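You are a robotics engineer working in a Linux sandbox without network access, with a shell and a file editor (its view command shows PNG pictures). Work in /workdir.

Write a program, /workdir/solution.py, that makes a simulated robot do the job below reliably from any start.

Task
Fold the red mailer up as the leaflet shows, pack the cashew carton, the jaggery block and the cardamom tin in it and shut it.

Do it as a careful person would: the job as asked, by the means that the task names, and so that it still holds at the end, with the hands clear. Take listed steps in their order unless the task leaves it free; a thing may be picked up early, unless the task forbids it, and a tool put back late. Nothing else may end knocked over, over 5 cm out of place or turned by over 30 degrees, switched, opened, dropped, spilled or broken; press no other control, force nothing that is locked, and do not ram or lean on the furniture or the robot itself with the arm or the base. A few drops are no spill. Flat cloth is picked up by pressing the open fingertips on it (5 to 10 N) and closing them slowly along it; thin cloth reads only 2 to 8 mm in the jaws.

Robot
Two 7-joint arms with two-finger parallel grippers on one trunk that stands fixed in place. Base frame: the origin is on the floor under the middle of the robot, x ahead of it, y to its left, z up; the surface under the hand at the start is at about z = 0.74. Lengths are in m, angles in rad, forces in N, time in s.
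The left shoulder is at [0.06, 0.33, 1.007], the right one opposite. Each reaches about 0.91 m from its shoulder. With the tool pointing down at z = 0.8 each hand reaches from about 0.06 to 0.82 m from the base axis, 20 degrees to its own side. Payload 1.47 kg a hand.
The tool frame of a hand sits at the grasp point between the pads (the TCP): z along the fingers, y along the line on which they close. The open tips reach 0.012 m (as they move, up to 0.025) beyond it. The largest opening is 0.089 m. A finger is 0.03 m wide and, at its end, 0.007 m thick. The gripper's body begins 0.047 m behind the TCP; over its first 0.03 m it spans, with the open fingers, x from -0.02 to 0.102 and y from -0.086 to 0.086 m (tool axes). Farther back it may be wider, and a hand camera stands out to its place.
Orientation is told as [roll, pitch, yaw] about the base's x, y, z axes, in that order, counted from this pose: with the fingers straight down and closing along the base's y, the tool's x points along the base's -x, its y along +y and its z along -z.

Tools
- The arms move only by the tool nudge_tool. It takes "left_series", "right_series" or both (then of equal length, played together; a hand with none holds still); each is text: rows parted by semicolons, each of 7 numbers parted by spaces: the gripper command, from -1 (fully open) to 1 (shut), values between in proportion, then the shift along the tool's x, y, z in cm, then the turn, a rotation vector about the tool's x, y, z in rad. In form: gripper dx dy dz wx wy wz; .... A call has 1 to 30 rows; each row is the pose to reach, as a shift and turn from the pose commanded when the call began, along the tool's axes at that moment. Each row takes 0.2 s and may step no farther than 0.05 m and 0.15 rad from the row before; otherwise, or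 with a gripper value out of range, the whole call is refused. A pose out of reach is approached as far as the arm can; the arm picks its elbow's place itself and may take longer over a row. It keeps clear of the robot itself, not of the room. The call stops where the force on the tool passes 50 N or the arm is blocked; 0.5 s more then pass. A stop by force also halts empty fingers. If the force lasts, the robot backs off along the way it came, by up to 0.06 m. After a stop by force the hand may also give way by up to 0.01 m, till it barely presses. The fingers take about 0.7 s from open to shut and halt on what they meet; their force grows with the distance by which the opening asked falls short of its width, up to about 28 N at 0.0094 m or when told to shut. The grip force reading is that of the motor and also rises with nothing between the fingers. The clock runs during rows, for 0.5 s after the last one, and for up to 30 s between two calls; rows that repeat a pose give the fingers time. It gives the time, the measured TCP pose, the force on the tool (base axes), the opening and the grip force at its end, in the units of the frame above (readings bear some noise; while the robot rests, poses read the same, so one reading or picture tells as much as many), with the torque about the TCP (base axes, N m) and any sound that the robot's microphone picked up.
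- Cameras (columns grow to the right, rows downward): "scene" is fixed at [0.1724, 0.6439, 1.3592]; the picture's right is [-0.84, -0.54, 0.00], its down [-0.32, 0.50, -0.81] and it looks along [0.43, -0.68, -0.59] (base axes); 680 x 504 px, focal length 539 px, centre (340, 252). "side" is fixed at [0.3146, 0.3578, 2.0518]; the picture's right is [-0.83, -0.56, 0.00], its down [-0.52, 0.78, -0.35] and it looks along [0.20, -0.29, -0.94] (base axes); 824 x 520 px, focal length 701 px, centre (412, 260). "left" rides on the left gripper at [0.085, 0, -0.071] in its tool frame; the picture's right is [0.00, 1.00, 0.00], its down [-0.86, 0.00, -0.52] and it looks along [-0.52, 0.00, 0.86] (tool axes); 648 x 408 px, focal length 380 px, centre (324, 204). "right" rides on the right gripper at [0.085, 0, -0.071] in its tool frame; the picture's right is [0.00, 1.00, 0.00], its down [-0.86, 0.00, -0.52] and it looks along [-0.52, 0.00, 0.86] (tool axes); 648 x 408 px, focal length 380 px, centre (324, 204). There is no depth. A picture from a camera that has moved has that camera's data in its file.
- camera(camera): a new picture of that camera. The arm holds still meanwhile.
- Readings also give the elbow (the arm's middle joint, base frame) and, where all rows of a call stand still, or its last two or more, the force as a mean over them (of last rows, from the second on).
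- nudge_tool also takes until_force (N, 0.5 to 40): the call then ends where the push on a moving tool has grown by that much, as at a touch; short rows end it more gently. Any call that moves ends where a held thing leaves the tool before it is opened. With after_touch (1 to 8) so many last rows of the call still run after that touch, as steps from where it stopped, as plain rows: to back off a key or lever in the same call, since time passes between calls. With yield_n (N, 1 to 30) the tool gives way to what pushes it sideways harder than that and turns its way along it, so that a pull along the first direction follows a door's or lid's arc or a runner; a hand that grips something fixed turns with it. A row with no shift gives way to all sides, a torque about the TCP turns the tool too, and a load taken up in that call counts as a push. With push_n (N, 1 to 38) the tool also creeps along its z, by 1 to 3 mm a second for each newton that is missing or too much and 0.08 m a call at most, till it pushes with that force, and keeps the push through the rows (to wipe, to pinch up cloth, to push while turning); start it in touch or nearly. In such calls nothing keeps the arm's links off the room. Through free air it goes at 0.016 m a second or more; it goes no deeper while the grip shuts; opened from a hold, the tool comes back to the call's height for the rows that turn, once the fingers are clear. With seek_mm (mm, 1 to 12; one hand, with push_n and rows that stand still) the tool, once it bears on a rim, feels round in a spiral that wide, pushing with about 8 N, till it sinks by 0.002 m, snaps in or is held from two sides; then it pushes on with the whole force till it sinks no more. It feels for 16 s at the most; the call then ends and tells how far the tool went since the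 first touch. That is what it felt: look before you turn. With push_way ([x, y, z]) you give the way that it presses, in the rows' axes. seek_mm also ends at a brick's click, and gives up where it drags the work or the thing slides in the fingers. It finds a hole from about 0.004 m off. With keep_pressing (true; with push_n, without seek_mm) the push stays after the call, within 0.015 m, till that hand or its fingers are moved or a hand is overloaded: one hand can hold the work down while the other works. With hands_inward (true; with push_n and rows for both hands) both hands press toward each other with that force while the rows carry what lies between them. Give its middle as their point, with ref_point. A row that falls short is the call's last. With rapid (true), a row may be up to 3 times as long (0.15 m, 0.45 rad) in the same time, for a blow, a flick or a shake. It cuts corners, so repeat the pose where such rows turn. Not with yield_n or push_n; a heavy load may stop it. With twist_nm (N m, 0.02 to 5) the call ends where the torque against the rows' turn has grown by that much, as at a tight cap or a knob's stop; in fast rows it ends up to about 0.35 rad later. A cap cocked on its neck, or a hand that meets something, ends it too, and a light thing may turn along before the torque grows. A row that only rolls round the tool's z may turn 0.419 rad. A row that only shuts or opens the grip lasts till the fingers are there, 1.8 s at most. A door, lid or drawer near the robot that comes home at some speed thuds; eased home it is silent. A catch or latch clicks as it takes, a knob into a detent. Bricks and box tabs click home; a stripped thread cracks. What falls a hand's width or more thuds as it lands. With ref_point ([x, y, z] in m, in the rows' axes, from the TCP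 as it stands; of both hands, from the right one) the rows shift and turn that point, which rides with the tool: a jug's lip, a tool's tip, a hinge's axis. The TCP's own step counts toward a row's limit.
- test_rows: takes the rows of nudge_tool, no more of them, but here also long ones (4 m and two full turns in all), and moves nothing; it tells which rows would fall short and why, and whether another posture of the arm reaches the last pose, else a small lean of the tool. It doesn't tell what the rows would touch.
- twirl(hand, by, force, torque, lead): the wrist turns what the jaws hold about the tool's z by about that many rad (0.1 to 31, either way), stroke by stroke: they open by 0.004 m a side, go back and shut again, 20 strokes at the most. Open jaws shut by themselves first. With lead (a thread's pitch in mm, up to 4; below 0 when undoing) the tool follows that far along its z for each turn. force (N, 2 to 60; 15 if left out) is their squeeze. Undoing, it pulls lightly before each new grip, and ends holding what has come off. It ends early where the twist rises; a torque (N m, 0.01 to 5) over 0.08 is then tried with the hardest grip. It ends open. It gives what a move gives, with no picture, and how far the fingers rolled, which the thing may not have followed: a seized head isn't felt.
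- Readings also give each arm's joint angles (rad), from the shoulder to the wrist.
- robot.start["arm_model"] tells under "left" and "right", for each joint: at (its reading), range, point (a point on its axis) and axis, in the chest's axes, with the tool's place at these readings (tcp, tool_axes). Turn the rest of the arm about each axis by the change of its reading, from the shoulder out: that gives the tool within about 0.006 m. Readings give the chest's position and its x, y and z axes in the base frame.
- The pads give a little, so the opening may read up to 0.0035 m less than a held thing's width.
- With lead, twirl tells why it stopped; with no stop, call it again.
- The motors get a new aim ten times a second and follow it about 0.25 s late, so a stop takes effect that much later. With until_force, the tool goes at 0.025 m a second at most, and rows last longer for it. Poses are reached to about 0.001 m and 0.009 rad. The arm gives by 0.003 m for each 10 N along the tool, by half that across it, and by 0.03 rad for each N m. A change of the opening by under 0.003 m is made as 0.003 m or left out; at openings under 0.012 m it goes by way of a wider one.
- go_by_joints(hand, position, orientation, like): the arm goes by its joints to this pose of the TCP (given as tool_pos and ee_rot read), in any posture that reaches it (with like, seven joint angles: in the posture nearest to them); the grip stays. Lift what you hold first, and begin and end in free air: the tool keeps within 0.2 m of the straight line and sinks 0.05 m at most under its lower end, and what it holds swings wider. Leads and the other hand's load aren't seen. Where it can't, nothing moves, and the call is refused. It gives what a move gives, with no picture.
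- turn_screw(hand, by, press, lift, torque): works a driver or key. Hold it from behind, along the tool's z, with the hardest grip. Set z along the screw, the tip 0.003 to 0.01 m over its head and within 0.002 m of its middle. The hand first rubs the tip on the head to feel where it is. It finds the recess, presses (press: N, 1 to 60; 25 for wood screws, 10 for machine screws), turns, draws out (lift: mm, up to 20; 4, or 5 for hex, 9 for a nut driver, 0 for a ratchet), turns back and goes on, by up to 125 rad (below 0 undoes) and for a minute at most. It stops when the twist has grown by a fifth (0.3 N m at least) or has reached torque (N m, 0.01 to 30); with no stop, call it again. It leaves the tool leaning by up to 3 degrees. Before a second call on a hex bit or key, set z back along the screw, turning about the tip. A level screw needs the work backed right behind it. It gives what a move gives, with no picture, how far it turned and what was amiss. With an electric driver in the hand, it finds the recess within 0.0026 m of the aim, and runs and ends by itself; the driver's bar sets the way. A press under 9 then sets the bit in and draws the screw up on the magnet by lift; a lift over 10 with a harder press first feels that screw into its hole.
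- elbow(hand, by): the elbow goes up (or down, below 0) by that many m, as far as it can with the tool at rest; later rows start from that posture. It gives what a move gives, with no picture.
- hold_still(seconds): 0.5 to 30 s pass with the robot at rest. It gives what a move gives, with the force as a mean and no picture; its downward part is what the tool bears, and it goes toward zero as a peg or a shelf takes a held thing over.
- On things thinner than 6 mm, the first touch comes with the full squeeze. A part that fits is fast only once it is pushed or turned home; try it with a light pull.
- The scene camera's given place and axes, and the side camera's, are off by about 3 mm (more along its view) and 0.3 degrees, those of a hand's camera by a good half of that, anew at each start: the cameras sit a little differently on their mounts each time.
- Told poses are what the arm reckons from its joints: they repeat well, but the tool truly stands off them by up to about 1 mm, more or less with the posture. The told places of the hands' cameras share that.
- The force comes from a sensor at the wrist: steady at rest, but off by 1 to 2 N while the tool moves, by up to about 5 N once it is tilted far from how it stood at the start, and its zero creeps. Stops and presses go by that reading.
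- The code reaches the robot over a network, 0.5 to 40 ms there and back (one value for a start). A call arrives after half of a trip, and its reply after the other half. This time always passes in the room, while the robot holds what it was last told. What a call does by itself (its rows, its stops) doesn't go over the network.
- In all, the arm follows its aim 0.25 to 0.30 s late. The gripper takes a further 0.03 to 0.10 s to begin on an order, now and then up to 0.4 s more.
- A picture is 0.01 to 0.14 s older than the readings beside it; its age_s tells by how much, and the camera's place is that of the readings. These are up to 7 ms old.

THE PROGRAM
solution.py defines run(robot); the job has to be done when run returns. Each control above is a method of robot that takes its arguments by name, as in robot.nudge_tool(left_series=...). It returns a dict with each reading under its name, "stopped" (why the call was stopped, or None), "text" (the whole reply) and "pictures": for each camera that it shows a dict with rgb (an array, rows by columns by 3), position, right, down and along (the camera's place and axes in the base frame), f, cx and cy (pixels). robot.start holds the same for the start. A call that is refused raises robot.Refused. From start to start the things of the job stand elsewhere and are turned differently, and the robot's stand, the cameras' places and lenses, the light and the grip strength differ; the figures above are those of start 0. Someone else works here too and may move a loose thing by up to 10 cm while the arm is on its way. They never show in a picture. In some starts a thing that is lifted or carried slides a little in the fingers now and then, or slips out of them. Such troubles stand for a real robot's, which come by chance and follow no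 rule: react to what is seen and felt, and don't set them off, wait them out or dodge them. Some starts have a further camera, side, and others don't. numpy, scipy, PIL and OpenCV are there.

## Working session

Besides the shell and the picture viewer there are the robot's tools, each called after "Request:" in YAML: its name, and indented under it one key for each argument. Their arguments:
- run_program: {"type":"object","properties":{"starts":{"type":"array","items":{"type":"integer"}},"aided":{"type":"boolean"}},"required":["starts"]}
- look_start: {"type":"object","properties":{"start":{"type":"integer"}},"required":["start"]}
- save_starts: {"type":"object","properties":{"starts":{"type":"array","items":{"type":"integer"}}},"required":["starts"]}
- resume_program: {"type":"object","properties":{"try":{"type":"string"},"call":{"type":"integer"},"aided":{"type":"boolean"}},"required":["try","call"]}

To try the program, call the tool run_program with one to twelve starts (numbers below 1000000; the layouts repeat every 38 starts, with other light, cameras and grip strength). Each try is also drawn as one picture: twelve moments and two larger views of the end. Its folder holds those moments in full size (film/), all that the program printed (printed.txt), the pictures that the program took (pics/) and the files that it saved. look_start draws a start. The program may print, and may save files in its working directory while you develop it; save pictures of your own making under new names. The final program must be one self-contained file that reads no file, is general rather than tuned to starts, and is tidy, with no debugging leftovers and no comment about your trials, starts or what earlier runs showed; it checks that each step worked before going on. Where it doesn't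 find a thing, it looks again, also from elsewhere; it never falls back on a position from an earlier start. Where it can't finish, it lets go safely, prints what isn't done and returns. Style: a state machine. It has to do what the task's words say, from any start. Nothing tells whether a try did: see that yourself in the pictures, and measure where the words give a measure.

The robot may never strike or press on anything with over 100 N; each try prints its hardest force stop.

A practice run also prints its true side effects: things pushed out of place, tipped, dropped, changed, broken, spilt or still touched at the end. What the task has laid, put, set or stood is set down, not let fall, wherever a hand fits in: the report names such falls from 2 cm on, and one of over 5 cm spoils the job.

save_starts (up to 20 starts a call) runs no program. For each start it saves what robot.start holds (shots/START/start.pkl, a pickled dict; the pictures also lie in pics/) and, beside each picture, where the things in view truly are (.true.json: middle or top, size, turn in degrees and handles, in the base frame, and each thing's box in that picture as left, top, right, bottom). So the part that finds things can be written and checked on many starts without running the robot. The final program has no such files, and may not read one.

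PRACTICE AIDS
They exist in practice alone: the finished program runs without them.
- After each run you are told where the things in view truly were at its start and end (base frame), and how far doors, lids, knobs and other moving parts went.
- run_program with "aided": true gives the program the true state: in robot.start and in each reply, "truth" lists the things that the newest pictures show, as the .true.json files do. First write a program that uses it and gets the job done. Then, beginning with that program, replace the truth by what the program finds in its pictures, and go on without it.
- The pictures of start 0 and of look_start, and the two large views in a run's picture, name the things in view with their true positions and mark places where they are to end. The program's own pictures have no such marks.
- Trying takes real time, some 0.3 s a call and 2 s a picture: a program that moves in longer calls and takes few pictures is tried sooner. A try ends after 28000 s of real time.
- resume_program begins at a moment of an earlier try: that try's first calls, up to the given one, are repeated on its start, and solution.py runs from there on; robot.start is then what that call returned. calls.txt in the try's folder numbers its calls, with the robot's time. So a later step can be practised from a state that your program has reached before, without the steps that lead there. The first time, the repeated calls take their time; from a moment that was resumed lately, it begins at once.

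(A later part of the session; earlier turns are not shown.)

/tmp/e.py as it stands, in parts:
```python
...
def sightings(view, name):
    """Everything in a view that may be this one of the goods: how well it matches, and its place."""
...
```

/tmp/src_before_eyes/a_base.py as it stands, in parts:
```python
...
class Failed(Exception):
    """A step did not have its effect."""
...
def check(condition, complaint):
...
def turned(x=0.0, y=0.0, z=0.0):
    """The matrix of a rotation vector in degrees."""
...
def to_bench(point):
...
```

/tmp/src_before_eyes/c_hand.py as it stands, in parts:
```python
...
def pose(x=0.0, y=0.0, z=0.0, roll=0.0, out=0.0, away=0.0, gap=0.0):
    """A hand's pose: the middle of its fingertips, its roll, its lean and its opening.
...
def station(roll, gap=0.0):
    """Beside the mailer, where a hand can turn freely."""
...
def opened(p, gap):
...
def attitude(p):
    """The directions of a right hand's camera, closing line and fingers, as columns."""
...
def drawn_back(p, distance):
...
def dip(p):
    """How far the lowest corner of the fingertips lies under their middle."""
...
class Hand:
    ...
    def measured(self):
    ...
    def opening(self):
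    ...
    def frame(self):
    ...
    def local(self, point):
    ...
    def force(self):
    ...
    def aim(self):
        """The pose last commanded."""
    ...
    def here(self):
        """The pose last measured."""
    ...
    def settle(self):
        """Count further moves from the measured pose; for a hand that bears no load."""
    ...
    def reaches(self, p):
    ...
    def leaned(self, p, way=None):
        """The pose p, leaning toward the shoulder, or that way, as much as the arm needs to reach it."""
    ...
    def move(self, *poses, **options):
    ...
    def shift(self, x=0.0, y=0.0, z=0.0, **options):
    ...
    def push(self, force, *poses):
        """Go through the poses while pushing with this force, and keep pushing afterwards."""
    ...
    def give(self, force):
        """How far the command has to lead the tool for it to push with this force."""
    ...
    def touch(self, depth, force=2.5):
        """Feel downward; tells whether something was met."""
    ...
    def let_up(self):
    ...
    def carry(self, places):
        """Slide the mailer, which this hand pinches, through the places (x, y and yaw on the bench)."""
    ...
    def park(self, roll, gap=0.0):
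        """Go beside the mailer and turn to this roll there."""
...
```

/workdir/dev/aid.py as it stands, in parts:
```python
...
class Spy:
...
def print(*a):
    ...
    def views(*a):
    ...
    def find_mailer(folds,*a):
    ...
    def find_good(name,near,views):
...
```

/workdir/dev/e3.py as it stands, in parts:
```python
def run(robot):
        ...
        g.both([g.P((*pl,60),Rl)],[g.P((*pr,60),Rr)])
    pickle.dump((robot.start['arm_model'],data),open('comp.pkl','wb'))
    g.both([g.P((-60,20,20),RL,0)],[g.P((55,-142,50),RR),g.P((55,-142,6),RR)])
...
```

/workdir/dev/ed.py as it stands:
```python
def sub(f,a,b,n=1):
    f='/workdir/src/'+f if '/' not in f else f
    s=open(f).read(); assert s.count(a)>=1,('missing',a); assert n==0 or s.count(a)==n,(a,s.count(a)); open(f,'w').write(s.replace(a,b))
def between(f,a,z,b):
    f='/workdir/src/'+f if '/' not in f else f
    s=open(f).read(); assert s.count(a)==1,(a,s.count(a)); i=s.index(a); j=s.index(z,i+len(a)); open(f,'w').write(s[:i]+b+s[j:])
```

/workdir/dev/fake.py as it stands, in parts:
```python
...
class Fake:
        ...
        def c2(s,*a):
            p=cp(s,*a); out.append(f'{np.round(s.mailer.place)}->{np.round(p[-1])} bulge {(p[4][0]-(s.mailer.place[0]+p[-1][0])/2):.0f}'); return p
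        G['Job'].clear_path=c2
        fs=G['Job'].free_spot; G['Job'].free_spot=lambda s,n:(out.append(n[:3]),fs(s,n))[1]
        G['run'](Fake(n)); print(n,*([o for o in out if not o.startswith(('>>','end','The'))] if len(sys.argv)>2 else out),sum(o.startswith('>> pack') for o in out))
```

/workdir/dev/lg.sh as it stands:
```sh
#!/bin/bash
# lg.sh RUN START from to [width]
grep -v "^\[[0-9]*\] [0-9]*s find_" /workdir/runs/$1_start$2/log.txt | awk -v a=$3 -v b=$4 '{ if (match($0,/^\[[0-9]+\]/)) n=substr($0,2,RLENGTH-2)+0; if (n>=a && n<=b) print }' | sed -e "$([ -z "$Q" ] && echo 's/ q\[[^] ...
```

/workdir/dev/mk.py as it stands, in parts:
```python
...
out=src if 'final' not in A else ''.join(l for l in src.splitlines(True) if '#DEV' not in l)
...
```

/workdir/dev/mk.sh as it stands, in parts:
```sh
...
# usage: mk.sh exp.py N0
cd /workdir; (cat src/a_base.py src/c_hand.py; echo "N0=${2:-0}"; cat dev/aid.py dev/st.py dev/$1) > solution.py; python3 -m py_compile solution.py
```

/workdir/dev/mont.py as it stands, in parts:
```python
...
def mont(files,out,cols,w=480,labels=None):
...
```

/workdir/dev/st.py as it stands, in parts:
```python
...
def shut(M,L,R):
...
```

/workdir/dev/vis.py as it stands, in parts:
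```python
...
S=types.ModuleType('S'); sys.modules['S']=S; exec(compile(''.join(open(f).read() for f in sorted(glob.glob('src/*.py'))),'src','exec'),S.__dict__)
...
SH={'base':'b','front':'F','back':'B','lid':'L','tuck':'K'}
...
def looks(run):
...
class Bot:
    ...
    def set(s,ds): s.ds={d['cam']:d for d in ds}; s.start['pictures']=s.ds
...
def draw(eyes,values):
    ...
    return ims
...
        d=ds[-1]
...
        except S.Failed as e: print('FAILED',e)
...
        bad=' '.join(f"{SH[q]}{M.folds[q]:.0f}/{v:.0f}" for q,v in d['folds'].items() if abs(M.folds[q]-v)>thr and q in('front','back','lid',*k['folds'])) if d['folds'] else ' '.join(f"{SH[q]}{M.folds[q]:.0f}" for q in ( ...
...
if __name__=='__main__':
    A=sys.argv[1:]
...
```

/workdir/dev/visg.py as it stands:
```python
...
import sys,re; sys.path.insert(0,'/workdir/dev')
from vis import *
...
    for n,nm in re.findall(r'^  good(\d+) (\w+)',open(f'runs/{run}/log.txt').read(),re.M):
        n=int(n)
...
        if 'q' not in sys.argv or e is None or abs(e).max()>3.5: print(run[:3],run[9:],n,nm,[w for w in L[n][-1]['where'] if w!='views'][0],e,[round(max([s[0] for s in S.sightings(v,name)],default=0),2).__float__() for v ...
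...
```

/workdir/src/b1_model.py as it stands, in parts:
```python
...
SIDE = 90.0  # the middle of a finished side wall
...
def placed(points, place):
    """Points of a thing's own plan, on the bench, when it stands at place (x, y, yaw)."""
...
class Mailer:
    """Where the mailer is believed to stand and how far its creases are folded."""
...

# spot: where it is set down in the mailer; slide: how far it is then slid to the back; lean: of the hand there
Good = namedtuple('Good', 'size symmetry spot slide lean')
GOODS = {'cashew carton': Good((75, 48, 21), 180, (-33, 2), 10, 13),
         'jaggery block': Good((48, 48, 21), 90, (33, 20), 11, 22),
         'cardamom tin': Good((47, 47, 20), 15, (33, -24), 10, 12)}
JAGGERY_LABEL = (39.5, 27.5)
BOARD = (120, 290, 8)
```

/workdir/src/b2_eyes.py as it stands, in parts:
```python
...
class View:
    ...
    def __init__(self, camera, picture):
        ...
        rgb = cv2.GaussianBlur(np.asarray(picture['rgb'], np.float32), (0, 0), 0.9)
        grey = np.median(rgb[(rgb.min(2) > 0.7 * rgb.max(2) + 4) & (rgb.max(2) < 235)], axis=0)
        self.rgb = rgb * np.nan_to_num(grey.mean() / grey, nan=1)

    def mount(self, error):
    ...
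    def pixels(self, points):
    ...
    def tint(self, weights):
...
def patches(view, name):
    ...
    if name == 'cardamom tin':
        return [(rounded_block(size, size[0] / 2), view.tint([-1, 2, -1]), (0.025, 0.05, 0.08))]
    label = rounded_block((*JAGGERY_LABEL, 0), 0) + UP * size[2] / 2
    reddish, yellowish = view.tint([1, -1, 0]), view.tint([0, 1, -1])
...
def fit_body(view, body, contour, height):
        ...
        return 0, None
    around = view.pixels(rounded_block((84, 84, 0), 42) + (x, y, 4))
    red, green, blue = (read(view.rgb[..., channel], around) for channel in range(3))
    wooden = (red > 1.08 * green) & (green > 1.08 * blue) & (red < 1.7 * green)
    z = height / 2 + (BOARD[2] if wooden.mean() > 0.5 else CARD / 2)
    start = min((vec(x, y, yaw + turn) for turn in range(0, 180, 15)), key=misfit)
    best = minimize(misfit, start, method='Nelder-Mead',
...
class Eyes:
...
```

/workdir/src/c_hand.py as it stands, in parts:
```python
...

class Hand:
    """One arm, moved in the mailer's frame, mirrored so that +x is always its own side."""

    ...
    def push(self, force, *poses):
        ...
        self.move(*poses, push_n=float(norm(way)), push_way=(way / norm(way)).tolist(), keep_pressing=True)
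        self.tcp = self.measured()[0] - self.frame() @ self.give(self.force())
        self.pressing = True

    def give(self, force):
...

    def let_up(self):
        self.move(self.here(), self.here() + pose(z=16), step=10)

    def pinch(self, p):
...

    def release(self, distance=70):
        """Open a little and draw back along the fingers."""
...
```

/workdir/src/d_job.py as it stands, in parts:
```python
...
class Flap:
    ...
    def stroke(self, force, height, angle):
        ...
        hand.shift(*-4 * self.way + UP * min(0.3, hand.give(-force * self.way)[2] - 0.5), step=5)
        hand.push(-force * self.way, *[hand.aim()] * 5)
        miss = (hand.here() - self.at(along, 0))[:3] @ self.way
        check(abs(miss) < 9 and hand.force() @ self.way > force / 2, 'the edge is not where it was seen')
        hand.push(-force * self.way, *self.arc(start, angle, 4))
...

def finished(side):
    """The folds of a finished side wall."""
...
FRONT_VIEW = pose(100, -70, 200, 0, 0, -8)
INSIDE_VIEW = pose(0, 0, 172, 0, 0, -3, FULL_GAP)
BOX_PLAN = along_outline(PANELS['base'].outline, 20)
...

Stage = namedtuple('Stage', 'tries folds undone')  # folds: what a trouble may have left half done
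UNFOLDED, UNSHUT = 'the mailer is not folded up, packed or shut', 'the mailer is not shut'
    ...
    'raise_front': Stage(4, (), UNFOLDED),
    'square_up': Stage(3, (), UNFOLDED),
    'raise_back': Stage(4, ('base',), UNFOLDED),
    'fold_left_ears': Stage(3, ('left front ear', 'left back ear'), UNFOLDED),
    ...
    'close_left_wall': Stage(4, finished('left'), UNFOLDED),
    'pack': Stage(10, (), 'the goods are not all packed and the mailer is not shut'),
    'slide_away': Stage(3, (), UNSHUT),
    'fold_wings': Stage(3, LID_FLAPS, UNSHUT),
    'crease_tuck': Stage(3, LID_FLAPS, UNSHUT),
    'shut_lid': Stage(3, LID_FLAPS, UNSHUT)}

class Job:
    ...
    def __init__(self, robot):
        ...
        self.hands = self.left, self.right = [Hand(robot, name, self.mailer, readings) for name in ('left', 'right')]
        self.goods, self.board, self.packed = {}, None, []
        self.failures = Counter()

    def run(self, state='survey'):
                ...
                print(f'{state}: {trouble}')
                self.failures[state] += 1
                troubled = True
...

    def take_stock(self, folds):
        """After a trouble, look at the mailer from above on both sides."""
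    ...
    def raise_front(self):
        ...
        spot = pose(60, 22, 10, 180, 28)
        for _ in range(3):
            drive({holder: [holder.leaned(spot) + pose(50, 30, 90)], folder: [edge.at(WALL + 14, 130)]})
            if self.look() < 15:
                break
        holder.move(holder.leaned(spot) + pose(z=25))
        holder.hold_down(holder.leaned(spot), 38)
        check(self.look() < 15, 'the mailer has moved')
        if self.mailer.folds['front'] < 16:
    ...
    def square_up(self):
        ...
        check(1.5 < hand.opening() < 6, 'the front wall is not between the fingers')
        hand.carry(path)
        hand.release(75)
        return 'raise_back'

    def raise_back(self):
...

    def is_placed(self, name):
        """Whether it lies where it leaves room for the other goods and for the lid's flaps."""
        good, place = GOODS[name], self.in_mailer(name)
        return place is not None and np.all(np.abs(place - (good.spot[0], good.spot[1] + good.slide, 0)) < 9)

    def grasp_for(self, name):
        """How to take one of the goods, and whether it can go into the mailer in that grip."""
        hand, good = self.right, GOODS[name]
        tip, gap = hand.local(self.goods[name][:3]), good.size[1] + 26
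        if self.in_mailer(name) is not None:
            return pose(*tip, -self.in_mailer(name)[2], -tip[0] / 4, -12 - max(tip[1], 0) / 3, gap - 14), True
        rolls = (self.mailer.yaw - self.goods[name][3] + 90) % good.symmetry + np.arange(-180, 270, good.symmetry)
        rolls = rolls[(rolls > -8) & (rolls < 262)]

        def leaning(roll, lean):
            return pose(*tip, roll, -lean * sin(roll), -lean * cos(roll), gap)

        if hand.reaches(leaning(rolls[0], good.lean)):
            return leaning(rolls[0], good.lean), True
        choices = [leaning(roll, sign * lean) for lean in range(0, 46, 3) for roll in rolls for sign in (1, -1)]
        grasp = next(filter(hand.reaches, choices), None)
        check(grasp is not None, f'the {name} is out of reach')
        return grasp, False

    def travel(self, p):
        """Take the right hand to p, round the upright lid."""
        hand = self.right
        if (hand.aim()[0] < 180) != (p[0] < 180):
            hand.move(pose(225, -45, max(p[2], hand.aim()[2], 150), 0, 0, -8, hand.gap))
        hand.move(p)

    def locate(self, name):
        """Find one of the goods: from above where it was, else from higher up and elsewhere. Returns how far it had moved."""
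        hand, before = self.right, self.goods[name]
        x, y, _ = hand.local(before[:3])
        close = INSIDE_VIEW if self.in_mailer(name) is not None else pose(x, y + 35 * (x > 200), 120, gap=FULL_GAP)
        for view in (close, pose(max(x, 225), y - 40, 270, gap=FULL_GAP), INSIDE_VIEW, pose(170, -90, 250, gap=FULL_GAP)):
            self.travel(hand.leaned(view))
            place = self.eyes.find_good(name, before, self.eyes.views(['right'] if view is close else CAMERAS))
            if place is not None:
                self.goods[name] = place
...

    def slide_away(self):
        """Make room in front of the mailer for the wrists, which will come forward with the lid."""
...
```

```bash
cd /workdir && cat dev/mont.py && python3 - <<'E'
s=open('dev/vis.py').read()
i=s.index("def replay(")
s=s[:i]+'''def setup(run,n,L):
    bot=Bot(); M=S.Mailer(); E=S.Eyes(bot,M); bot.set(L[n])
    fs=sorted(glob.glob(f'runs/{run}/look*.pkl')); f=next((f for f in fs if int(f[-8:-4])>=n),fs[-1])
    k=pickle.load(open(f,'rb')); E.mounts,E.certainty=k['mounts'],k['certainty']; M.place=k['belief'][0].copy(); M.folds.update(k['belief'][1])
    return E,M,k
def replay(run,show=(),quiet=False,thr=4,only=None):
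    ims=[]; labels=[]; L=looks(run)
    for n,ds in L.items():
        d=ds[-1]
        if not os.path.exists(f'runs/{run}/look{n:04d}.pkl') or show and n not in show or only and only not in d['where']: continue
        E,M,k=setup(run,n,L); t=time.time()
        try: E.find_mailer(k['folds'],None,*k['args'])
        except S.Failed as e: print('FAILED',e)
        err=S.turned(z=M.yaw).T@(M.place-d['place']) if d['place'] is not None else M.place
        bad=' '.join(f"{SH[q]}{M.folds[q]:.0f}/{v:.0f}" for q,v in d['folds'].items() if abs(M.folds[q]-v)>thr and q in('front','back','lid',*k['folds'])) if d['folds'] else ' '.join(f"{SH[q]}{M.folds[q]:.0f}" for q in ('front','back','lid',*k['folds']))
        where=[w for w in d['where'] if w not in('find_mailer','look','views','find_everything')][0]
        if not quiet or bad or abs(err).max()>2: print(f"{run[:3]}/{run[9:]} {n} {where} e{err} s{E.score:.0f} {time.time()-t:.0f}s {bad}")
        if n in show: q=draw(E,np.r_[M.place,list(M.folds.values())]); ims+=q; labels+=[str(n)]*len(q)
    if ims: mont(ims,'/tmp/v.png',2 if len(ims)<5 else 3,700 if len(ims)<5 else 560,labels)
if __name__=='__main__':
    A=sys.argv[1:]
    for r in [a for a in A if 'start' in a]: replay(r,[int(a) for a in A if a.isdigit()],'q' in A,2 if any('only=' in a for a in A) else 4,next((a[5:] for a in A if 'only=' in a),None))
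'''
open('dev/vis.py','w').write(s)
open('dev/visg.py','w').write('''# visg.py RUN[:id,id] ...   replays the goods' sightings; ids are drawn
import sys,re; sys.path.insert(0,'/workdir/dev')
from vis import *
ims=[];labels=[]
for a in [a for a in sys.argv[1:] if 'start' in a]:
    run,_,ids=a.partition(':'); ids=[int(i) for i in ids.split(',') if i]; L=looks(run)
    for n,nm in re.findall(r'^  good(\\d+) (\\w+)',open(f'runs/{run}/log.txt').read(),re.M):
        n=int(n)
        if ids and n not in ids: continue
        name=next(k for k in S.GOODS if k.startswith(nm)); E,M,k=setup(run,n+(n<5),{n+(n<5):L[n]}); t=L[n][-1]['T'].get(name)
        true=np.r_[S.to_bench(t['centre']),t['yaw']+90] if t else S.vec(0,550,0,0)
        V=E.views([d['cam'] for d in L[n]]); p=E.find_good(name,true,V); h=S.GOODS[name].symmetry/2
        e=None if p is None else np.r_[(p-true)[:3],(p[3]-true[3]+h)%(2*h)-h if h>10 else 0]
        if 'q' not in sys.argv or e is None or abs(e).max()>3.5: print(run[:3],run[9:],n,nm,[w for w in L[n][-1]['where'] if w!='views'][0],e,[round(max([s[0] for s in S.sightings(v,name)],default=0),2).__float__() for v in V])
        for v in V if ids else ():
            im=cv2.resize((255*(np.clip(v.rgb,0,255)/255)**0.8).astype(np.uint8)[...,::-1],None,fx=2,fy=2)
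            if p is not None: cv2.polylines(im,[np.int32(cv2.convexHull(np.float32(v.pixels(S.patches(v,name)[0][0]@S.turned(z=p[3]).T+p[:3])))*2+1)],True,(0,255,0),1)
            ims.append(im); labels.append(f'{run[9:]}/{n} {nm}')
if ims: mont(ims,'/tmp/v.png',2 if len(ims)<5 else 3,600 if len(ims)<5 else 480,labels)
''')
E
python3 dev/visg.py 053_start19:268,297 053_start2:263 053_start9:401,335 053_start0:360
```

```text
import sys,cv2,numpy as np
def mont(files,out,cols,w=480,labels=None):
    ims=[]
    for i,f in enumerate(files):
        im=cv2.imread(f) if isinstance(f,str) else f
        h=int(w*0.72)
        sc=min(w/im.shape[1],h/im.shape[0])
        im=cv2.resize(im,None,fx=sc,fy=sc,interpolation=cv2.INTER_AREA if sc<1 else cv2.INTER_CUBIC)
        c=np.zeros((h,w,3),np.uint8); c[:im.shape[0],:im.shape[1]]=im[:h,:w]
        cv2.putText(c,labels[i] if labels else (f[-24:] if isinstance(f,str) else str(i)),(3,14),0,0.45,(0,255,255),1)
        ims.append(c)
    while len(ims)%cols: ims.append(np.zeros_like(ims[0]))
    cv2.imwrite(out,np.vstack([np.hstack(ims[i:i+cols]) for i in range(0,len(ims),cols)]))
if __name__=='__main__':
    mont(sys.argv[4:],sys.argv[1],int(sys.argv[2]),int(sys.argv[3]))
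053 19 268 cas locate [-3.9 12.2 -6.2  0.8] [0.83]
053 19 297 cas pick [ 3.3  2.7 -6.2 -0.5] [0.89]
053 2 263 cas locate None [0.0]
053 9 335 cas locate [-0.5  1.5 -1.2 -0.6] [0.93]
053 9 401 car locate None [0.0]
053 0 360 car locate [-0.1  5.1 -1.7  0. ] [0.85]
```

View /tmp/v.png

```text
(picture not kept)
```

```bash
cd /workdir && python3 - <<'E'
import sys; sys.path.insert(0,'dev')
from vis import *
ims=[]
for run,n in (('053_start9',401),('053_start0',360)):
    L=looks(run); E,M,k=setup(run,n,L); v=E.views(['right'])[0]
    for w in ([-1,2,-1],[0,1,-1],[-0.3,1.3,-1]):
        t=v.tint(w); print(run,w,np.round(t[35:150:7,270]*100).astype(int))
        ims.append(cv2.applyColorMap(np.uint8(np.clip(t[20:220,180:440]*400+100,0,255)),cv2.COLORMAP_JET))
    print(v.rgb[70,270],v.rgb[132,270])
mont(ims,'/tmp/v.png',3,360)
E
```

```text
053_start9 [-1, 2, -1] [-25 -25 -16   3   2   3   2   3   3   3   7   8   7   1 -13 -14   0]
053_start9 [0, 1, -1] [ 1  1  9 15 13 14 12 14 16 13 23 25 24 20  9  9  6]
053_start9 [-0.3, 1.3, -1] [-7 -7  2 12 10 11  9 10 12 10 18 20 19 14  2  2  4]
[78.9 58.  31.2] [41.7 21.2 12.2]
053_start0 [-1, 2, -1] [  1 -20 -23 -13   7   7   6   6   7   8   7  12  14  12   2 -10  -9]
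053_start0 [0, 1, -1] [10  3  0 13 19 19 18 18 19 21 21 27 30 29 22 11 13]
053_start0 [-0.3, 1.3, -1] [ 7 -4 -6  5 16 15 15 14 15 17 17 22 25 24 16  5  6]
[79.6 57.8 23.2] [83.4 55.  15.3]
```

View /tmp/v.png

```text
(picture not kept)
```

```bash
cd /workdir && cp -r src /tmp/src_053 && python3 - <<'E'
import sys; sys.path.insert(0,'dev')
from ed import *
# --- eyes
sub('b2_eyes.py',"""        grey = np.median(rgb[(rgb.min(2) > 0.7 * rgb.max(2) + 4) & (rgb.max(2) < 235)], axis=0)
        self.rgb = rgb * np.nan_to_num(grey.mean() / grey, nan=1)
""","""        greyish = rgb[(rgb.min(2) > 0.7 * rgb.max(2) + 4) & (rgb.max(2) < 235)]
        grey = np.median(greyish, axis=0) if len(greyish) > 500 else np.ones(3, np.float32)
        self.rgb = rgb * (grey.mean() / grey)
""")
sub('b2_eyes.py',"""        return [(rounded_block(size, size[0] / 2), view.tint([-1, 2, -1]), (0.025, 0.05, 0.08))]
""","""        tin, unred = rounded_block(size, size[0] / 2), view.tint([-1, 2, -1])
        return [(tin, unred, (0.025, 0.05, 0.08)), (tin[1::2], np.minimum(unred, view.tint([0, 1, -1]) - 0.11), (-0.05, -0.01))]
""")
sub('b2_eyes.py',"""    around = view.pixels(rounded_block((84, 84, 0), 42) + (x, y, 4))
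    red, green, blue = (read(view.rgb[..., channel], around) for channel in range(3))
    wooden = (red > 1.08 * green) & (green > 1.08 * blue) & (red < 1.7 * green)
    z = height / 2 + (BOARD[2] if wooden.mean() > 0.5 else CARD / 2)
""","""    around = view.pixels(rounded_block((92, 92, 0), 46) + (x, y, 4))
    red, green, blue = (read(view.rgb[..., channel], around) for channel in range(3))
    ground = (red > 0) & [cv2.pointPolygonTest(hull, tuple(pixel), True) < -2 for pixel in around]
    wooden = (red > 1.12 * green) & (green > 1.05 * blue) & (red < 1.7 * green)
    z = height / 2 + (BOARD[2] if (wooden & ground).sum() > 0.45 * ground.sum() else CARD / 2)
""")
# --- hand
sub('c_hand.py','''class Hand:
''','''def hand_points(p):
    """Points on the fingers, the linkage and the camera of a hand."""
    half = p[6] / 2
    levels = [(0, -15, 15, 0), (0, -15, 15, half + PAD_THICKNESS), (46, -15, 15, half + 19),
              (62, -20, 20, 50 + 0.8 * half), (85, -20, 102, 25), (120, -58, 102, 35)]
    points = [(x, y, -height) for height, *ends, side in levels for x in np.linspace(*ends, 4) for y in (-side, side)]
    return p[:3] + points @ attitude(p).T


class Hand:
''')
sub('c_hand.py','''        self.tcp = self.measured()[0] - self.frame() @ self.give(self.force())
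        self.pressing = True
''','''        self.follow_creep()
        self.pressing = True

    def follow_creep(self):
        """A pushing tool moves its own aim."""
        self.tcp = self.measured()[0] - self.frame() @ self.give(self.force())
''')
sub('c_hand.py','''    def let_up(self):
''','''    def let_up(self):
        self.follow_creep()
''')
sub('c_hand.py','''    def release(self, distance=70):''','''    def holds_load(self):
        return self.loaded and self.opening() > self.gap + 1.5

    def release(self, distance=70):''')
# --- job
sub('d_job.py','''        hand.push(-force * self.way, *[hand.aim()] * 5)
        miss = (hand.here() - self.at(along, 0))[:3] @ self.way
''','''        for _ in range(3):
            hand.push(-force * self.way, *[hand.aim()] * 5)
            miss = (hand.here() - self.at(along, 0))[:3] @ self.way
            if hand.force() @ self.way > force / 2 or miss < -5:
                break
''')
between('d_job.py',"    def is_placed(self, name):","    def slide_away(self):",'''    def is_placed(self, name):
        """Whether it lies where it leaves room for the other goods and for the lid's flaps."""
        place, slack = self.in_mailer(name), vec(9, 9, 10) + self.pushes[name] * vec(2, 2, 30)
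        return place is not None and np.all(np.abs(place - (*GOODS[name].spot, 0)) < slack)

    def has_room(self, p, name):
        """Whether the right hand gets to p, clear of the mailer, its upright lid and all other goods."""
        points = hand_points(p)
        blocks = [(vec(0, 0, 0), 0, (190, 122, 142)), (vec(0, 80, 165), 0, (284, 60, 180))]
        blocks += [(self.right.local(place[:3]), place[3] - self.mailer.yaw, GOODS[other].size)
                   for other, place in self.goods.items() if other != name]
        return self.right.reaches(p) and points[-16:, 2].min() > 25 and not any(
            np.all(np.abs((points - middle) @ turned(z=yaw)) < vec(*size) / 2 + 4, axis=1).any() for middle, yaw, size in blocks)

    def grasp_for(self, name):
        """The best grip on one of the goods; if possible, the one in which it goes into the mailer."""
        good, place = GOODS[name], self.goods[name]
        grasps = [Grasp(leaning(self.right.local(place[:3]), roll, lean, min(width + 26, FULL_GAP)), width, lean)
                  for lean in (good.lean, *sorted(range(-40, 41, 4), key=abs))
                  for width, turn in ((good.size[1], 90), (good.size[0], 0))
                  for roll in self.rolls(self.mailer.yaw - place[3] + turn, good.symmetry)]
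        for grasp in grasps:
            if all(self.has_room(drawn_back(grasp.pose, distance), name) for distance in (0, 45)):
                return grasp
        raise Failed(f'the {name} is out of reach')

    def rolls(self, roll, symmetry):
        """All rolls of the right hand that are as good as this one for a thing of this symmetry."""
        return np.arange((roll + 20) % symmetry - 20, 295 + self.mailer.yaw, symmetry)

    def travel(self, p):
        """Take the right hand to p, round the upright lid."""
        hand, start = self.right, self.right.aim()
        if (start[0] < 170) != (p[0] < 170) or min(start[0], p[0]) < 290 and max(start[3], p[3]) > 30:
            hand.move(station(start[3], hand.gap), station(0, hand.gap))
            hand.move(pose(*p[:3], 0, *p[4:]) if p[0] > 270 else station(p[3], hand.gap))
        hand.move(p)

    def locate(self, name):
        """Find one of the goods: from above where it was, else from higher up and elsewhere. Returns how far it had moved."""
        hand, before = self.right, self.goods[name]
        x, y, z = hand.local(before[:3])
        close = INSIDE_VIEW if x < SIDE else drawn_back(hand.leaned(pose(max(x, 190), y, z, 0, 0, -8, FULL_GAP)), 115)
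        for view in (close, pose(max(x, 225), y - 40, 270, gap=FULL_GAP), INSIDE_VIEW, pose(170, -90, 250, gap=FULL_GAP)):
            self.travel(hand.leaned(view))
            place = self.eyes.find_good(name, before, self.eyes.views(['right'] if view is close else CAMERAS))
            if place is not None:
                self.goods[name] = place
                return norm((place - before)[:2])
        raise Failed(f'the {name} is not to be seen')

    def pick(self, name):
        """Take one of the goods, with a last look on the way down. Returns the grasp, or None if it has been moved."""
        hand, grasp = self.right, self.grasp_for(name)
        self.travel(drawn_back(grasp.pose, 95))
        hand.move(drawn_back(grasp.pose, 45), step=25)
        place = self.eyes.find_good(name, self.goods[name], self.eyes.views(['right']))
        if place is None or norm((place - self.goods[name])[:2]) > 10:
            hand.move(drawn_back(grasp.pose, 95))
            return None
        p = grasp.pose + pose(*hand.local(place[:3]) - hand.local(self.goods[name][:3]))
        hand.move(drawn_back(p, 45), drawn_back(p, 22), step=20)
        check(not hand.move(p, step=5, until_force=6) or hand.here()[2] < p[2] + 6, f'the fingers do not get round the {name}')
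        p[2] = hand.aim()[2]
        hand.move(opened(p, grasp.width + 6), step=5)
        hand.move(*[opened(p, grasp.width - 5)] * 2)
        check(-3.5 < hand.opening() - grasp.width < 7, f'the {name} is not between the fingers')
        hand.loaded = True
        hand.shift(z=34, step=15)
        return grasp

    def set_down(self, name, p, slide=0):
        hand = self.right
        check(hand.holds_load(), f'the {name} slipped out')
        self.goods[name][:3] = *placed(p[:2], self.mailer.place), p[2]
        hand.move(p + pose(z=26), step=15)
        hand.move(p - pose(z=12), step=4, until_force=3)
        hand.loaded = False
        p = hand.here() + pose(0, slide, 1)
        hand.move(p, step=4)
        p = opened(p, hand.opening() + 9)
        hand.move(p, p)
        hand.move(drawn_back(p, 100), step=20)

    def pack(self):
        """One step for the next of the goods: bring it nearer, put it in, push it to its place or find it there."""
        name = next((name for name in GOODS if name not in self.packed), None)
        if name is None:
            return 'slide_away'
        if norm(self.left.aim() - PACKING_VIEW) > 40:
            self.right.park(0, FULL_GAP)
            self.left.park(270)
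            self.left.move(PACKING_VIEW)
        for _ in range(3):
            if self.locate(name) < 20:
                break
        if self.in_mailer(name) is not None:
            self.look()
            if self.is_placed(name):
                self.packed.append(name)
            else:
                self.push_home(name)
        elif grasp := self.pick(name):
            if grasp[1:] == (GOODS[name].size[1], GOODS[name].lean):
                self.put_in(name)
            else:
                self.bring_nearer(name, grasp)
        return 'pack'

    def put_in(self, name):
        hand, good = self.right, GOODS[name]
        x, y = good.spot[0], good.spot[1] - good.slide

        def held(*point, out=0.0):
            return pose(*point, 0, out, -good.lean, hand.gap)

        start = hand.aim()
        hand.move(held(*start[:3]) if start[0] > 270 else pose(220, -50, *start[2:]), held(205, -40, 50), step=30)
        self.look()
        check(hand.holds_load(), f'the {name} slipped out')
        hand.move(held(190, -40, 102), held(x * 0.7, min(y, -10), 102, out=-x / 4), step=35)
        self.set_down(name, held(x, y, CARD + good.size[2] / 2 + 3, out=-x / 4), good.slide)

    def bring_nearer(self, name, grasp):
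        """Set what the hand holds on the table beside the mailer, turned so that it can be taken in the right grip."""
        hand, good, start = self.right, GOODS[name], self.right.aim()
        rolls = sorted(self.rolls(90 * (grasp.width != good.size[1]), good.symmetry), key=lambda roll: abs(roll - start[3]))
        for goal in [leaning((182, y, good.size[2] / 2), roll, grasp.lean, hand.gap) for y in (-20, -80) for roll in rolls]:
            path = np.linspace(start, pose(*goal[:2], start[2], *goal[3:]), 9)[1:]
            if all(self.has_room(p, name) for p in (*path[1:], opened(goal, grasp.width + 26))):
                hand.move(*path, step=30)
                self.set_down(name, goal)
                hand.park(0, FULL_GAP)
                return
        raise Failed(f'no free place for the {name}')

    def push_home(self, name):
        """Press the fingertips on one of the goods in the mailer and draw it to its place."""
        hand, good = self.right, GOODS[name]
        self.pushes[name] += 1
        check(self.in_mailer(name) is not None, f'the {name} is not in the mailer')
        x, y, turn = self.in_mailer(name)
        turn, lean = np.clip(turn, -40, 40), 12 + max(y, good.spot[1], 0) / 3
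        start = leaning((np.clip(x, -53, 53), y + PAD_WIDTH / 2 - 3, good.size[2] + 20), -turn / 2, lean, 16)
        self.travel(drawn_back(start, 70))
        if not hand.move(start, step=5, until_force=4):
            hand.touch(20, 4)
        check(hand.here()[2] - dip(start) < 2 * good.size[2] + 8, f'the fingers do not get to the {name}')
        start = hand.here() + pose(*hand.give(-7 * UP))
        hand.move(start, start + pose(good.spot[0] - x, good.spot[1] - y, 0, turn), step=3)
        hand.move(drawn_back(hand.aim(), 90), step=20)

''')
sub('d_job.py','''def finished(side):''','''def leaning(point, roll, lean, gap):
    """Leaning toward the camera's side, so that the pads stay upright; their corners keep off the ground."""
    return pose(*point, roll, -lean * sin(roll), -lean * cos(roll), gap) + pose(z=max(PAD_WIDTH / 2 * sin(abs(lean)) - 6, 0))


def finished(side):''')
sub('d_job.py',"INSIDE_VIEW = ","PACKING_VIEW = pose(170, -15, 170, 270, 22)\nINSIDE_VIEW = ")
sub('d_job.py',"Stage = namedtuple('Stage', 'tries folds undone')","Grasp = namedtuple('Grasp', 'pose width lean')\nStage = namedtuple('Stage', 'visits folds undone')")
sub('d_job.py',"'pack': Stage(10,","'pack': Stage(26,")
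sub('d_job.py',"'raise_back': Stage(4,","'raise_back': Stage(6,")
sub('d_job.py',"'square_up': Stage(3,","'square_up': Stage(5,")
sub('d_job.py',"'crease_tuck': Stage(3,","'crease_tuck': Stage(6,")
sub('d_job.py',"'shut_lid': Stage(3,","'shut_lid': Stage(6,")
between('d_job.py',"        self.failures = Counter()","    def take_stock",'''        self.visits, self.pushes = Counter(), Counter()

    def run(self, state='survey'):
        troubled = False
        while state != 'done' and self.visits[state] < STATES[state].visits:
            try:
                if troubled and state != 'survey':
                    self.take_stock(STATES[state].folds)
                following, troubled = getattr(self, state)(), False
            except (Failed, self.robot.Refused) as trouble:
                print(f'{state}: {trouble}')
                following, troubled = state, True
                self.let_go()
            self.visits[state] += 1
            state = following
        if state == 'done':
            print('The mailer is folded, packed and shut.')
        else:
            self.let_go()
            print('Not done:', STATES[state].undone)

    def let_go(self):
        """Set down what is carried and take both hands off the work, last the one that holds it."""
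        for hand in sorted(self.hands, key=lambda hand: hand.force()[2] + 20 * (hand.pinching and hand is self.right)):
            try:
                if hand.pressing:
                    hand.let_up()
                hand.settle()
                if hand.holds_load():
                    hand.touch(hand.aim()[2], 3)
                hand.release(45)
                p = hand.aim()
                hand.move(hand.leaned(pose(*p[:2], max(p[2], 150), *p[3:])), step=20)
                hand.move(hand.leaned(pose(*station(0)[:3], *p[3:])))
            except (Failed, self.robot.Refused) as trouble:
                print(f'letting go: {trouble}')

''')
sub('d_job.py',"self.failures[","self.visits[",0)
sub('b1_model.py',"""# spot: where it is set down in the mailer; slide: how far it is then slid to the back; lean: of the hand there""","""# spot: its place in the mailer; slide: how far in front of that it is set down; lean: of the hand there""")
sub('b1_model.py',"(-33, 2), 10","(-33, 12), 10"); sub('b1_model.py',"(33, 20), 11","(35, 31), 11"); sub('b1_model.py',"(33, -24), 10","(35, -15), 9")
# back to squaring up when the blank has been moved
sub('d_job.py',"""        hand.carry(path)
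        hand.release(75)
""","""        hand.carry(path)
        hand.release(75)
        self.work_place = path[-1]
""")
sub('d_job.py',"""        self.look()
        self.hold_base(right, 90, 28)
""","""        self.look()
        if norm((self.mailer.place - self.work_place) * (1, 1, 3)) > 30 and folds['back'] < 45:
            return 'square_up'
        self.hold_base(right, 90, 28)
""")
sub('d_job.py',"self.goods, self.board, self.packed = {}, None, []","self.goods, self.packed = {}, []\n        self.board = self.work_place = None")
E
python3 dev/visg.py 053_start19 053_start2 053_start9 053_start0 q | head -50
```

```text
053 19 268 cas locate [-3.  10.5  0.5  0.5] [0.83]
053 19 289 cas locate None [0.0]
053 2 263 cas locate None [0.0]
053 2 311 cas locate None [0.0]
053 2 397 cas locate None [0.0]
053 2 670 cas locate [-0.6  7.8  0.5 15.5] [0.79]
```

```bash
cd /workdir && python3 - <<'E'
import pickle,sys
d=pickle.load(open('shots/0/start.pkl','rb')); m=d['arm_model']['right']
print([j['range'] for j in (m['joints'] if 'joints' in m else m)])
sys.path.insert(0,'dev')
from ed import *
sub('d_job.py',"self.goods[name][:3] = *placed(p[:2], self.mailer.place), p[2]","self.goods[name] = vec(*placed(p[:2], self.mailer.place), p[2], self.mailer.yaw + 90)")
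s=open('dev/fake.py').read()
i=s.index("        fs=G['Job'].free_spot"); j=s.index("        G['run'](Fake(n))")
s=s[:i]+'''        gf=G['Job'].grasp_for
        def g2(s,n):
            g=gf(s,n); out.append(f'{n[:3]}({g.pose[0]:.0f},{g.pose[1]:.0f})r{g.pose[3]:.0f}l{g.lean}'+'W'*(g.width>60)); return g
        G['Job'].grasp_for=g2; G['Job'].is_placed=lambda s,n:True
'''+s[j:]
s=s.replace("""out.append(f'{np.round(s.mailer.place)}->{np.round(p[-1])} bulge {(p[4][0]-(s.mailer.place[0]+p[-1][0])/2):.0f}')""","out.append(f'{p[-1][0]:.0f}')")
open('dev/fake.py','w').write(s)
E
Q=1 dev/lg.sh 053 9 338 380 300 | grep -E "travel|pick<" | sed 's/F\[.*w[0-9.]* //' | cut -c1-130 | head -12
python3 dev/mk.py && python3 dev/fake.py $(seq 0 37) 2>&1 | cut -c1-220
```

```text
[342] 676s travel<locate r[301. 36.7 120.3][0 0 0] q[-0.1 0.2 0.5 2.1 -0.1 0.8 -2.8]
[344] 678s travel<pick r[299. -19.2 107.5][4 -1 -22] q[-0.1 -0.2 0.5 2.7 -0.3 0.3 -2.5]
[345] 679s pick<pack r[300.8 -0.4 60.6][4 -1 -22] q[-0.3 0.1 0.6 2.6 -0.9 0.2 -2.]
[347] 681s pick<pack r[302.2 7.3 39.4][4 -1 -22] q[-0.2 0.2 0.5 2.5 -1.1 0.2 -1.8]
[348] 683s pick<pack r[301.9 15.3 19.][4 -1 -22] q[-0.2 0.3 0.4 2.5 -1.3 0.2 -1.7]
[349] 684s pick<pack r[302.7 15.9 18.9][4 -2 -22] q[-0.2 0.3 0.5 2.5 -1.3 0.2 -1.7]
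[350] 685s pick<pack r[302.5 15.1 19.3][4 -2 -22] q[-0.2 0.2 0.5 2.5 -1.3 0.2 -1.7]
[363] 703s travel<pack r[0.4 0.6 172.6][0 0 -3] q[0.2 0.6 0.9 1.5 -0.5 1.2 -2.] m[0 -1 0]
[368] 708s travel<locate r[-0.1 -0. 172.5][0 0 -3] q[0.2 0.6 0.9 1.5 -0.5 1.2 -2.]
[375] 718s travel<locate r[328. 226.3 121.1][0 0 0] q[-0.2 0.9 0.7 1.2 -0.5 1.3 -2.7]
[377] 720s travel<pick r[323.6 184.4 111.5][7 -2 -12] q[-0.3 0.6 0.7 1.7 -0.6 0.8 -2.5]
[378] 722s pick<pack r[326.5 194.3 62.2][7 -2 -12] q[-0.3 0.7 0.6 1.7 -0.7 0.7 -2.4]
1516 lines
Traceback (most recent call last):
  File "/workdir/dev/fake.py", line 41, in <module>
    fs=G['Job'].free_spot; G['Job'].free_spot=lambda s,n:(out.append(n[:3]),fs(s,n))[1]
       ^^^^^^^^^^^^^^^^^^
AttributeError: type object 'Job' has no attribute 'free_spot'Traceback (most recent call last):
  File "<stdin>", line 3, in <module>
TypeError: string indices must be integers, not 'str'
```

```bash
cd /workdir && python3 - <<'E'
import pickle,sys,re
d=pickle.load(open('shots/0/start.pkl','rb')); print(re.findall(r"'range': [^a-z]*",str(d['arm_model']['right'])))
sys.path.insert(0,'dev')
from ed import *
sub('d_job.py',"self.goods[name][:3] = *placed(p[:2], self.mailer.place), p[2]","self.goods[name] = vec(*placed(p[:2], self.mailer.place), p[2], self.mailer.yaw + 90)")
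sub('d_job.py',"np.arange((roll + 20) % symmetry - 20, 295 + self.mailer.yaw, symmetry)","np.arange((roll + 8) % symmetry - 8, 300 + self.mailer.yaw, symmetry)")
s=open('dev/fake.py').read()
i=s.index("        fs=G['Job'].free_spot"); j=s.index("        G['run'](Fake(n))")
s=s[:i]+'''        gf=G['Job'].grasp_for
        def g2(s,n):
            g=gf(s,n); out.append(f'{n[:3]}({g.pose[0]:.0f},{g.pose[1]:.0f})r{g.pose[3]:.0f}l{g.lean}'+'W'*int(g.width>60)); return g
        G['Job'].grasp_for=g2; G['Job'].is_placed=lambda s,n:True
'''+s[j:]
s=s.replace("""out.append(f'{np.round(s.mailer.place)}->{np.round(p[-1])} bulge {(p[4][0]-(s.mailer.place[0]+p[-1][0])/2):.0f}')""","out.append(f'{p[-1][0]:.0f}')")
open('dev/fake.py','w').write(s)
E
python3 dev/mk.py && python3 dev/fake.py $(seq 0 37) 2>&1 | cut -c1-220
```

```text
["'range': [[-3.05433, 3.05433], [-2.02458, 2.05949], [-3.05433, 3.05433], [-0.05236, 3.15905], [-3.05433, 3.05433], [-1.65806, 3.10669], [-3.05433, 3.05433]], '"]
1516 lines
0 -110 -80 cas(369,23)r120l13 jag(326,-62)r23l22 car(411,107)r-3l12 -80 0
1 -280 -220 cas(329,85)r109l13 jag(303,-6)r12l22 car(355,177)r1l12 -220 0
2 -140 -200 cas(342,203)r298l13 jag(382,288)r21l22 car(303,116)r-5l12 -200 0
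3 -210 -200 cas(391,107)r155l13 jag(307,62)r58l22 car(476,151)r2l12 -200 0
4 -270 -240 cas(328,160)r291l13 jag(358,250)r14l22 car(298,69)r3l12 -240 0
5 -110 -80 cas(443,44)r140l13 jag(513,109)r43l22 car(374,-21)r2l12 -80 0
6 -110 -130 cas(383,139)r18l13 jag(290,163)r11l22 car(474,115)r0l12 -130 0
7 -120 -80 cas(336,-1)r117l13 jag(375,85)r20l22 car(297,-88)r-6l12 -80 0
8 -230 -170 cas(369,39)r132l13 jag(309,-34)r35l22 car(429,113)r-6l12 -170 0
9 -180 -130 cas(311,73)r100l13 jag(299,-21)r3l22 car(323,168)r-8l12 -130 0
10 -120 -100 cas(326,31)r76l13 jag(354,-59)r69l22 car(298,122)r-2l12 -100 0
11 -220 -200 cas(338,4)r73l13 jag(371,-85)r66l22 car(305,94)r-5l12 -200 0
12 -170 -120 cas(338,40)r116l13 jag(375,127)r19l22 car(300,-48)r-7l12 -120 0
13 -180 -130 cas(295,88)r84l13 jag(309,-6)r77l22 car(280,182)r6l12 -130 0
14 -110 -80 cas(428,68)r85l13 jag(440,-26)r78l22 car(415,162)r-8l12 -80 0
15 -120 -100 cas(295,149)r50l13 jag(230,218)r43l22 car(360,80)r2l12 -100 0
16 -170 -240 cas(388,146)r20l13 jag(479,119)r13l22 car(298,174)r2l12 -240 0
17 -140 -80 cas(312,76)r101l13 jag(298,-18)r4l22 car(327,171)r-7l12 -80 0
18 -110 -80 cas(420,-28)r32l13 jag(503,-75)r25l22 car(337,19)r-1l12 -80 0
19 -110 -80 cas(302,210)r271l13 jag(305,116)r-6l22 car(299,306)r163l-20 car(182,-20)r0l12 -80 0
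20 -160 -150 cas(286,166)r83l13 jag(302,73)r166l22 car(270,261)r140l-16 car(182,-20)r0l12 -150 0
21 -190 -130 cas(388,-21)r152l13 jag(469,28)r55l22 car(306,-69)r-1l12 -130 0
22 -180 -130 cas(333,83)r109l13 jag(307,-8)r12l22 car(358,174)r1l12 -130 0
23 -110 -80 cas(409,60)r95l13 jag(413,155)r-2l22 car(406,-35)r2l12 -80 0
24 -210 -150 cas(349,61)r119l13 jag(390,146)r22l22 car(307,-24)r-4l12 -150 0
25 -110 -80 cas(378,96)r64l13 jag(332,179)r57l22 car(424,12)r1l12 -80 0
26 -110 -80 cas(352,-31)r117l13 jag(314,-117)r20l22 car(391,57)r-6l12 -80 0
27 -110 -80 cas(392,16)r69l13 jag(431,-71)r62l22 car(353,103)r6l12 -80 0
28 -130 -160 cas(368,35)r58l13 jag(314,113)r51l22 car(422,-42)r-5l12 -160 0
29 -110 -80 cas(395,57)r14l13 jag(488,39)r7l22 car(301,75)r-4l12 -80 0
30 -260 -210 cas(385,-24)r152l13 jag(304,-72)r55l22 car(467,24)r-1l12 -210 0
31 -110 -80 cas(321,75)r77l13 jag(295,166)r70l22 car(347,-17)r-1l12 -80 0
32 -150 -220 cas(388,77)r35l13 jag(469,27)r28l22 car(308,127)r2l12 -220 0
33 -110 -80 cas(373,-27)r62l13 jag(325,54)r55l22 car(421,-109)r-1l12 -80 0
34 -170 -150 cas(382,75)r16l13 jag(289,95)r9l22 car(475,54)r-2l12 -150 0
35 -120 -80 cas(395,75)r1l13 jag(300,72)r-6l22 car(490,77)r-2l12 -80 0
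36 -160 -130 cas(385,77)r155l13 jag(469,123)r58l22 car(301,33)r2l12 -130 0
37 -130 -90 cas(340,34)r115l13 jag(376,122)r18l22 car(305,-53)r-8l12 -90 0
```

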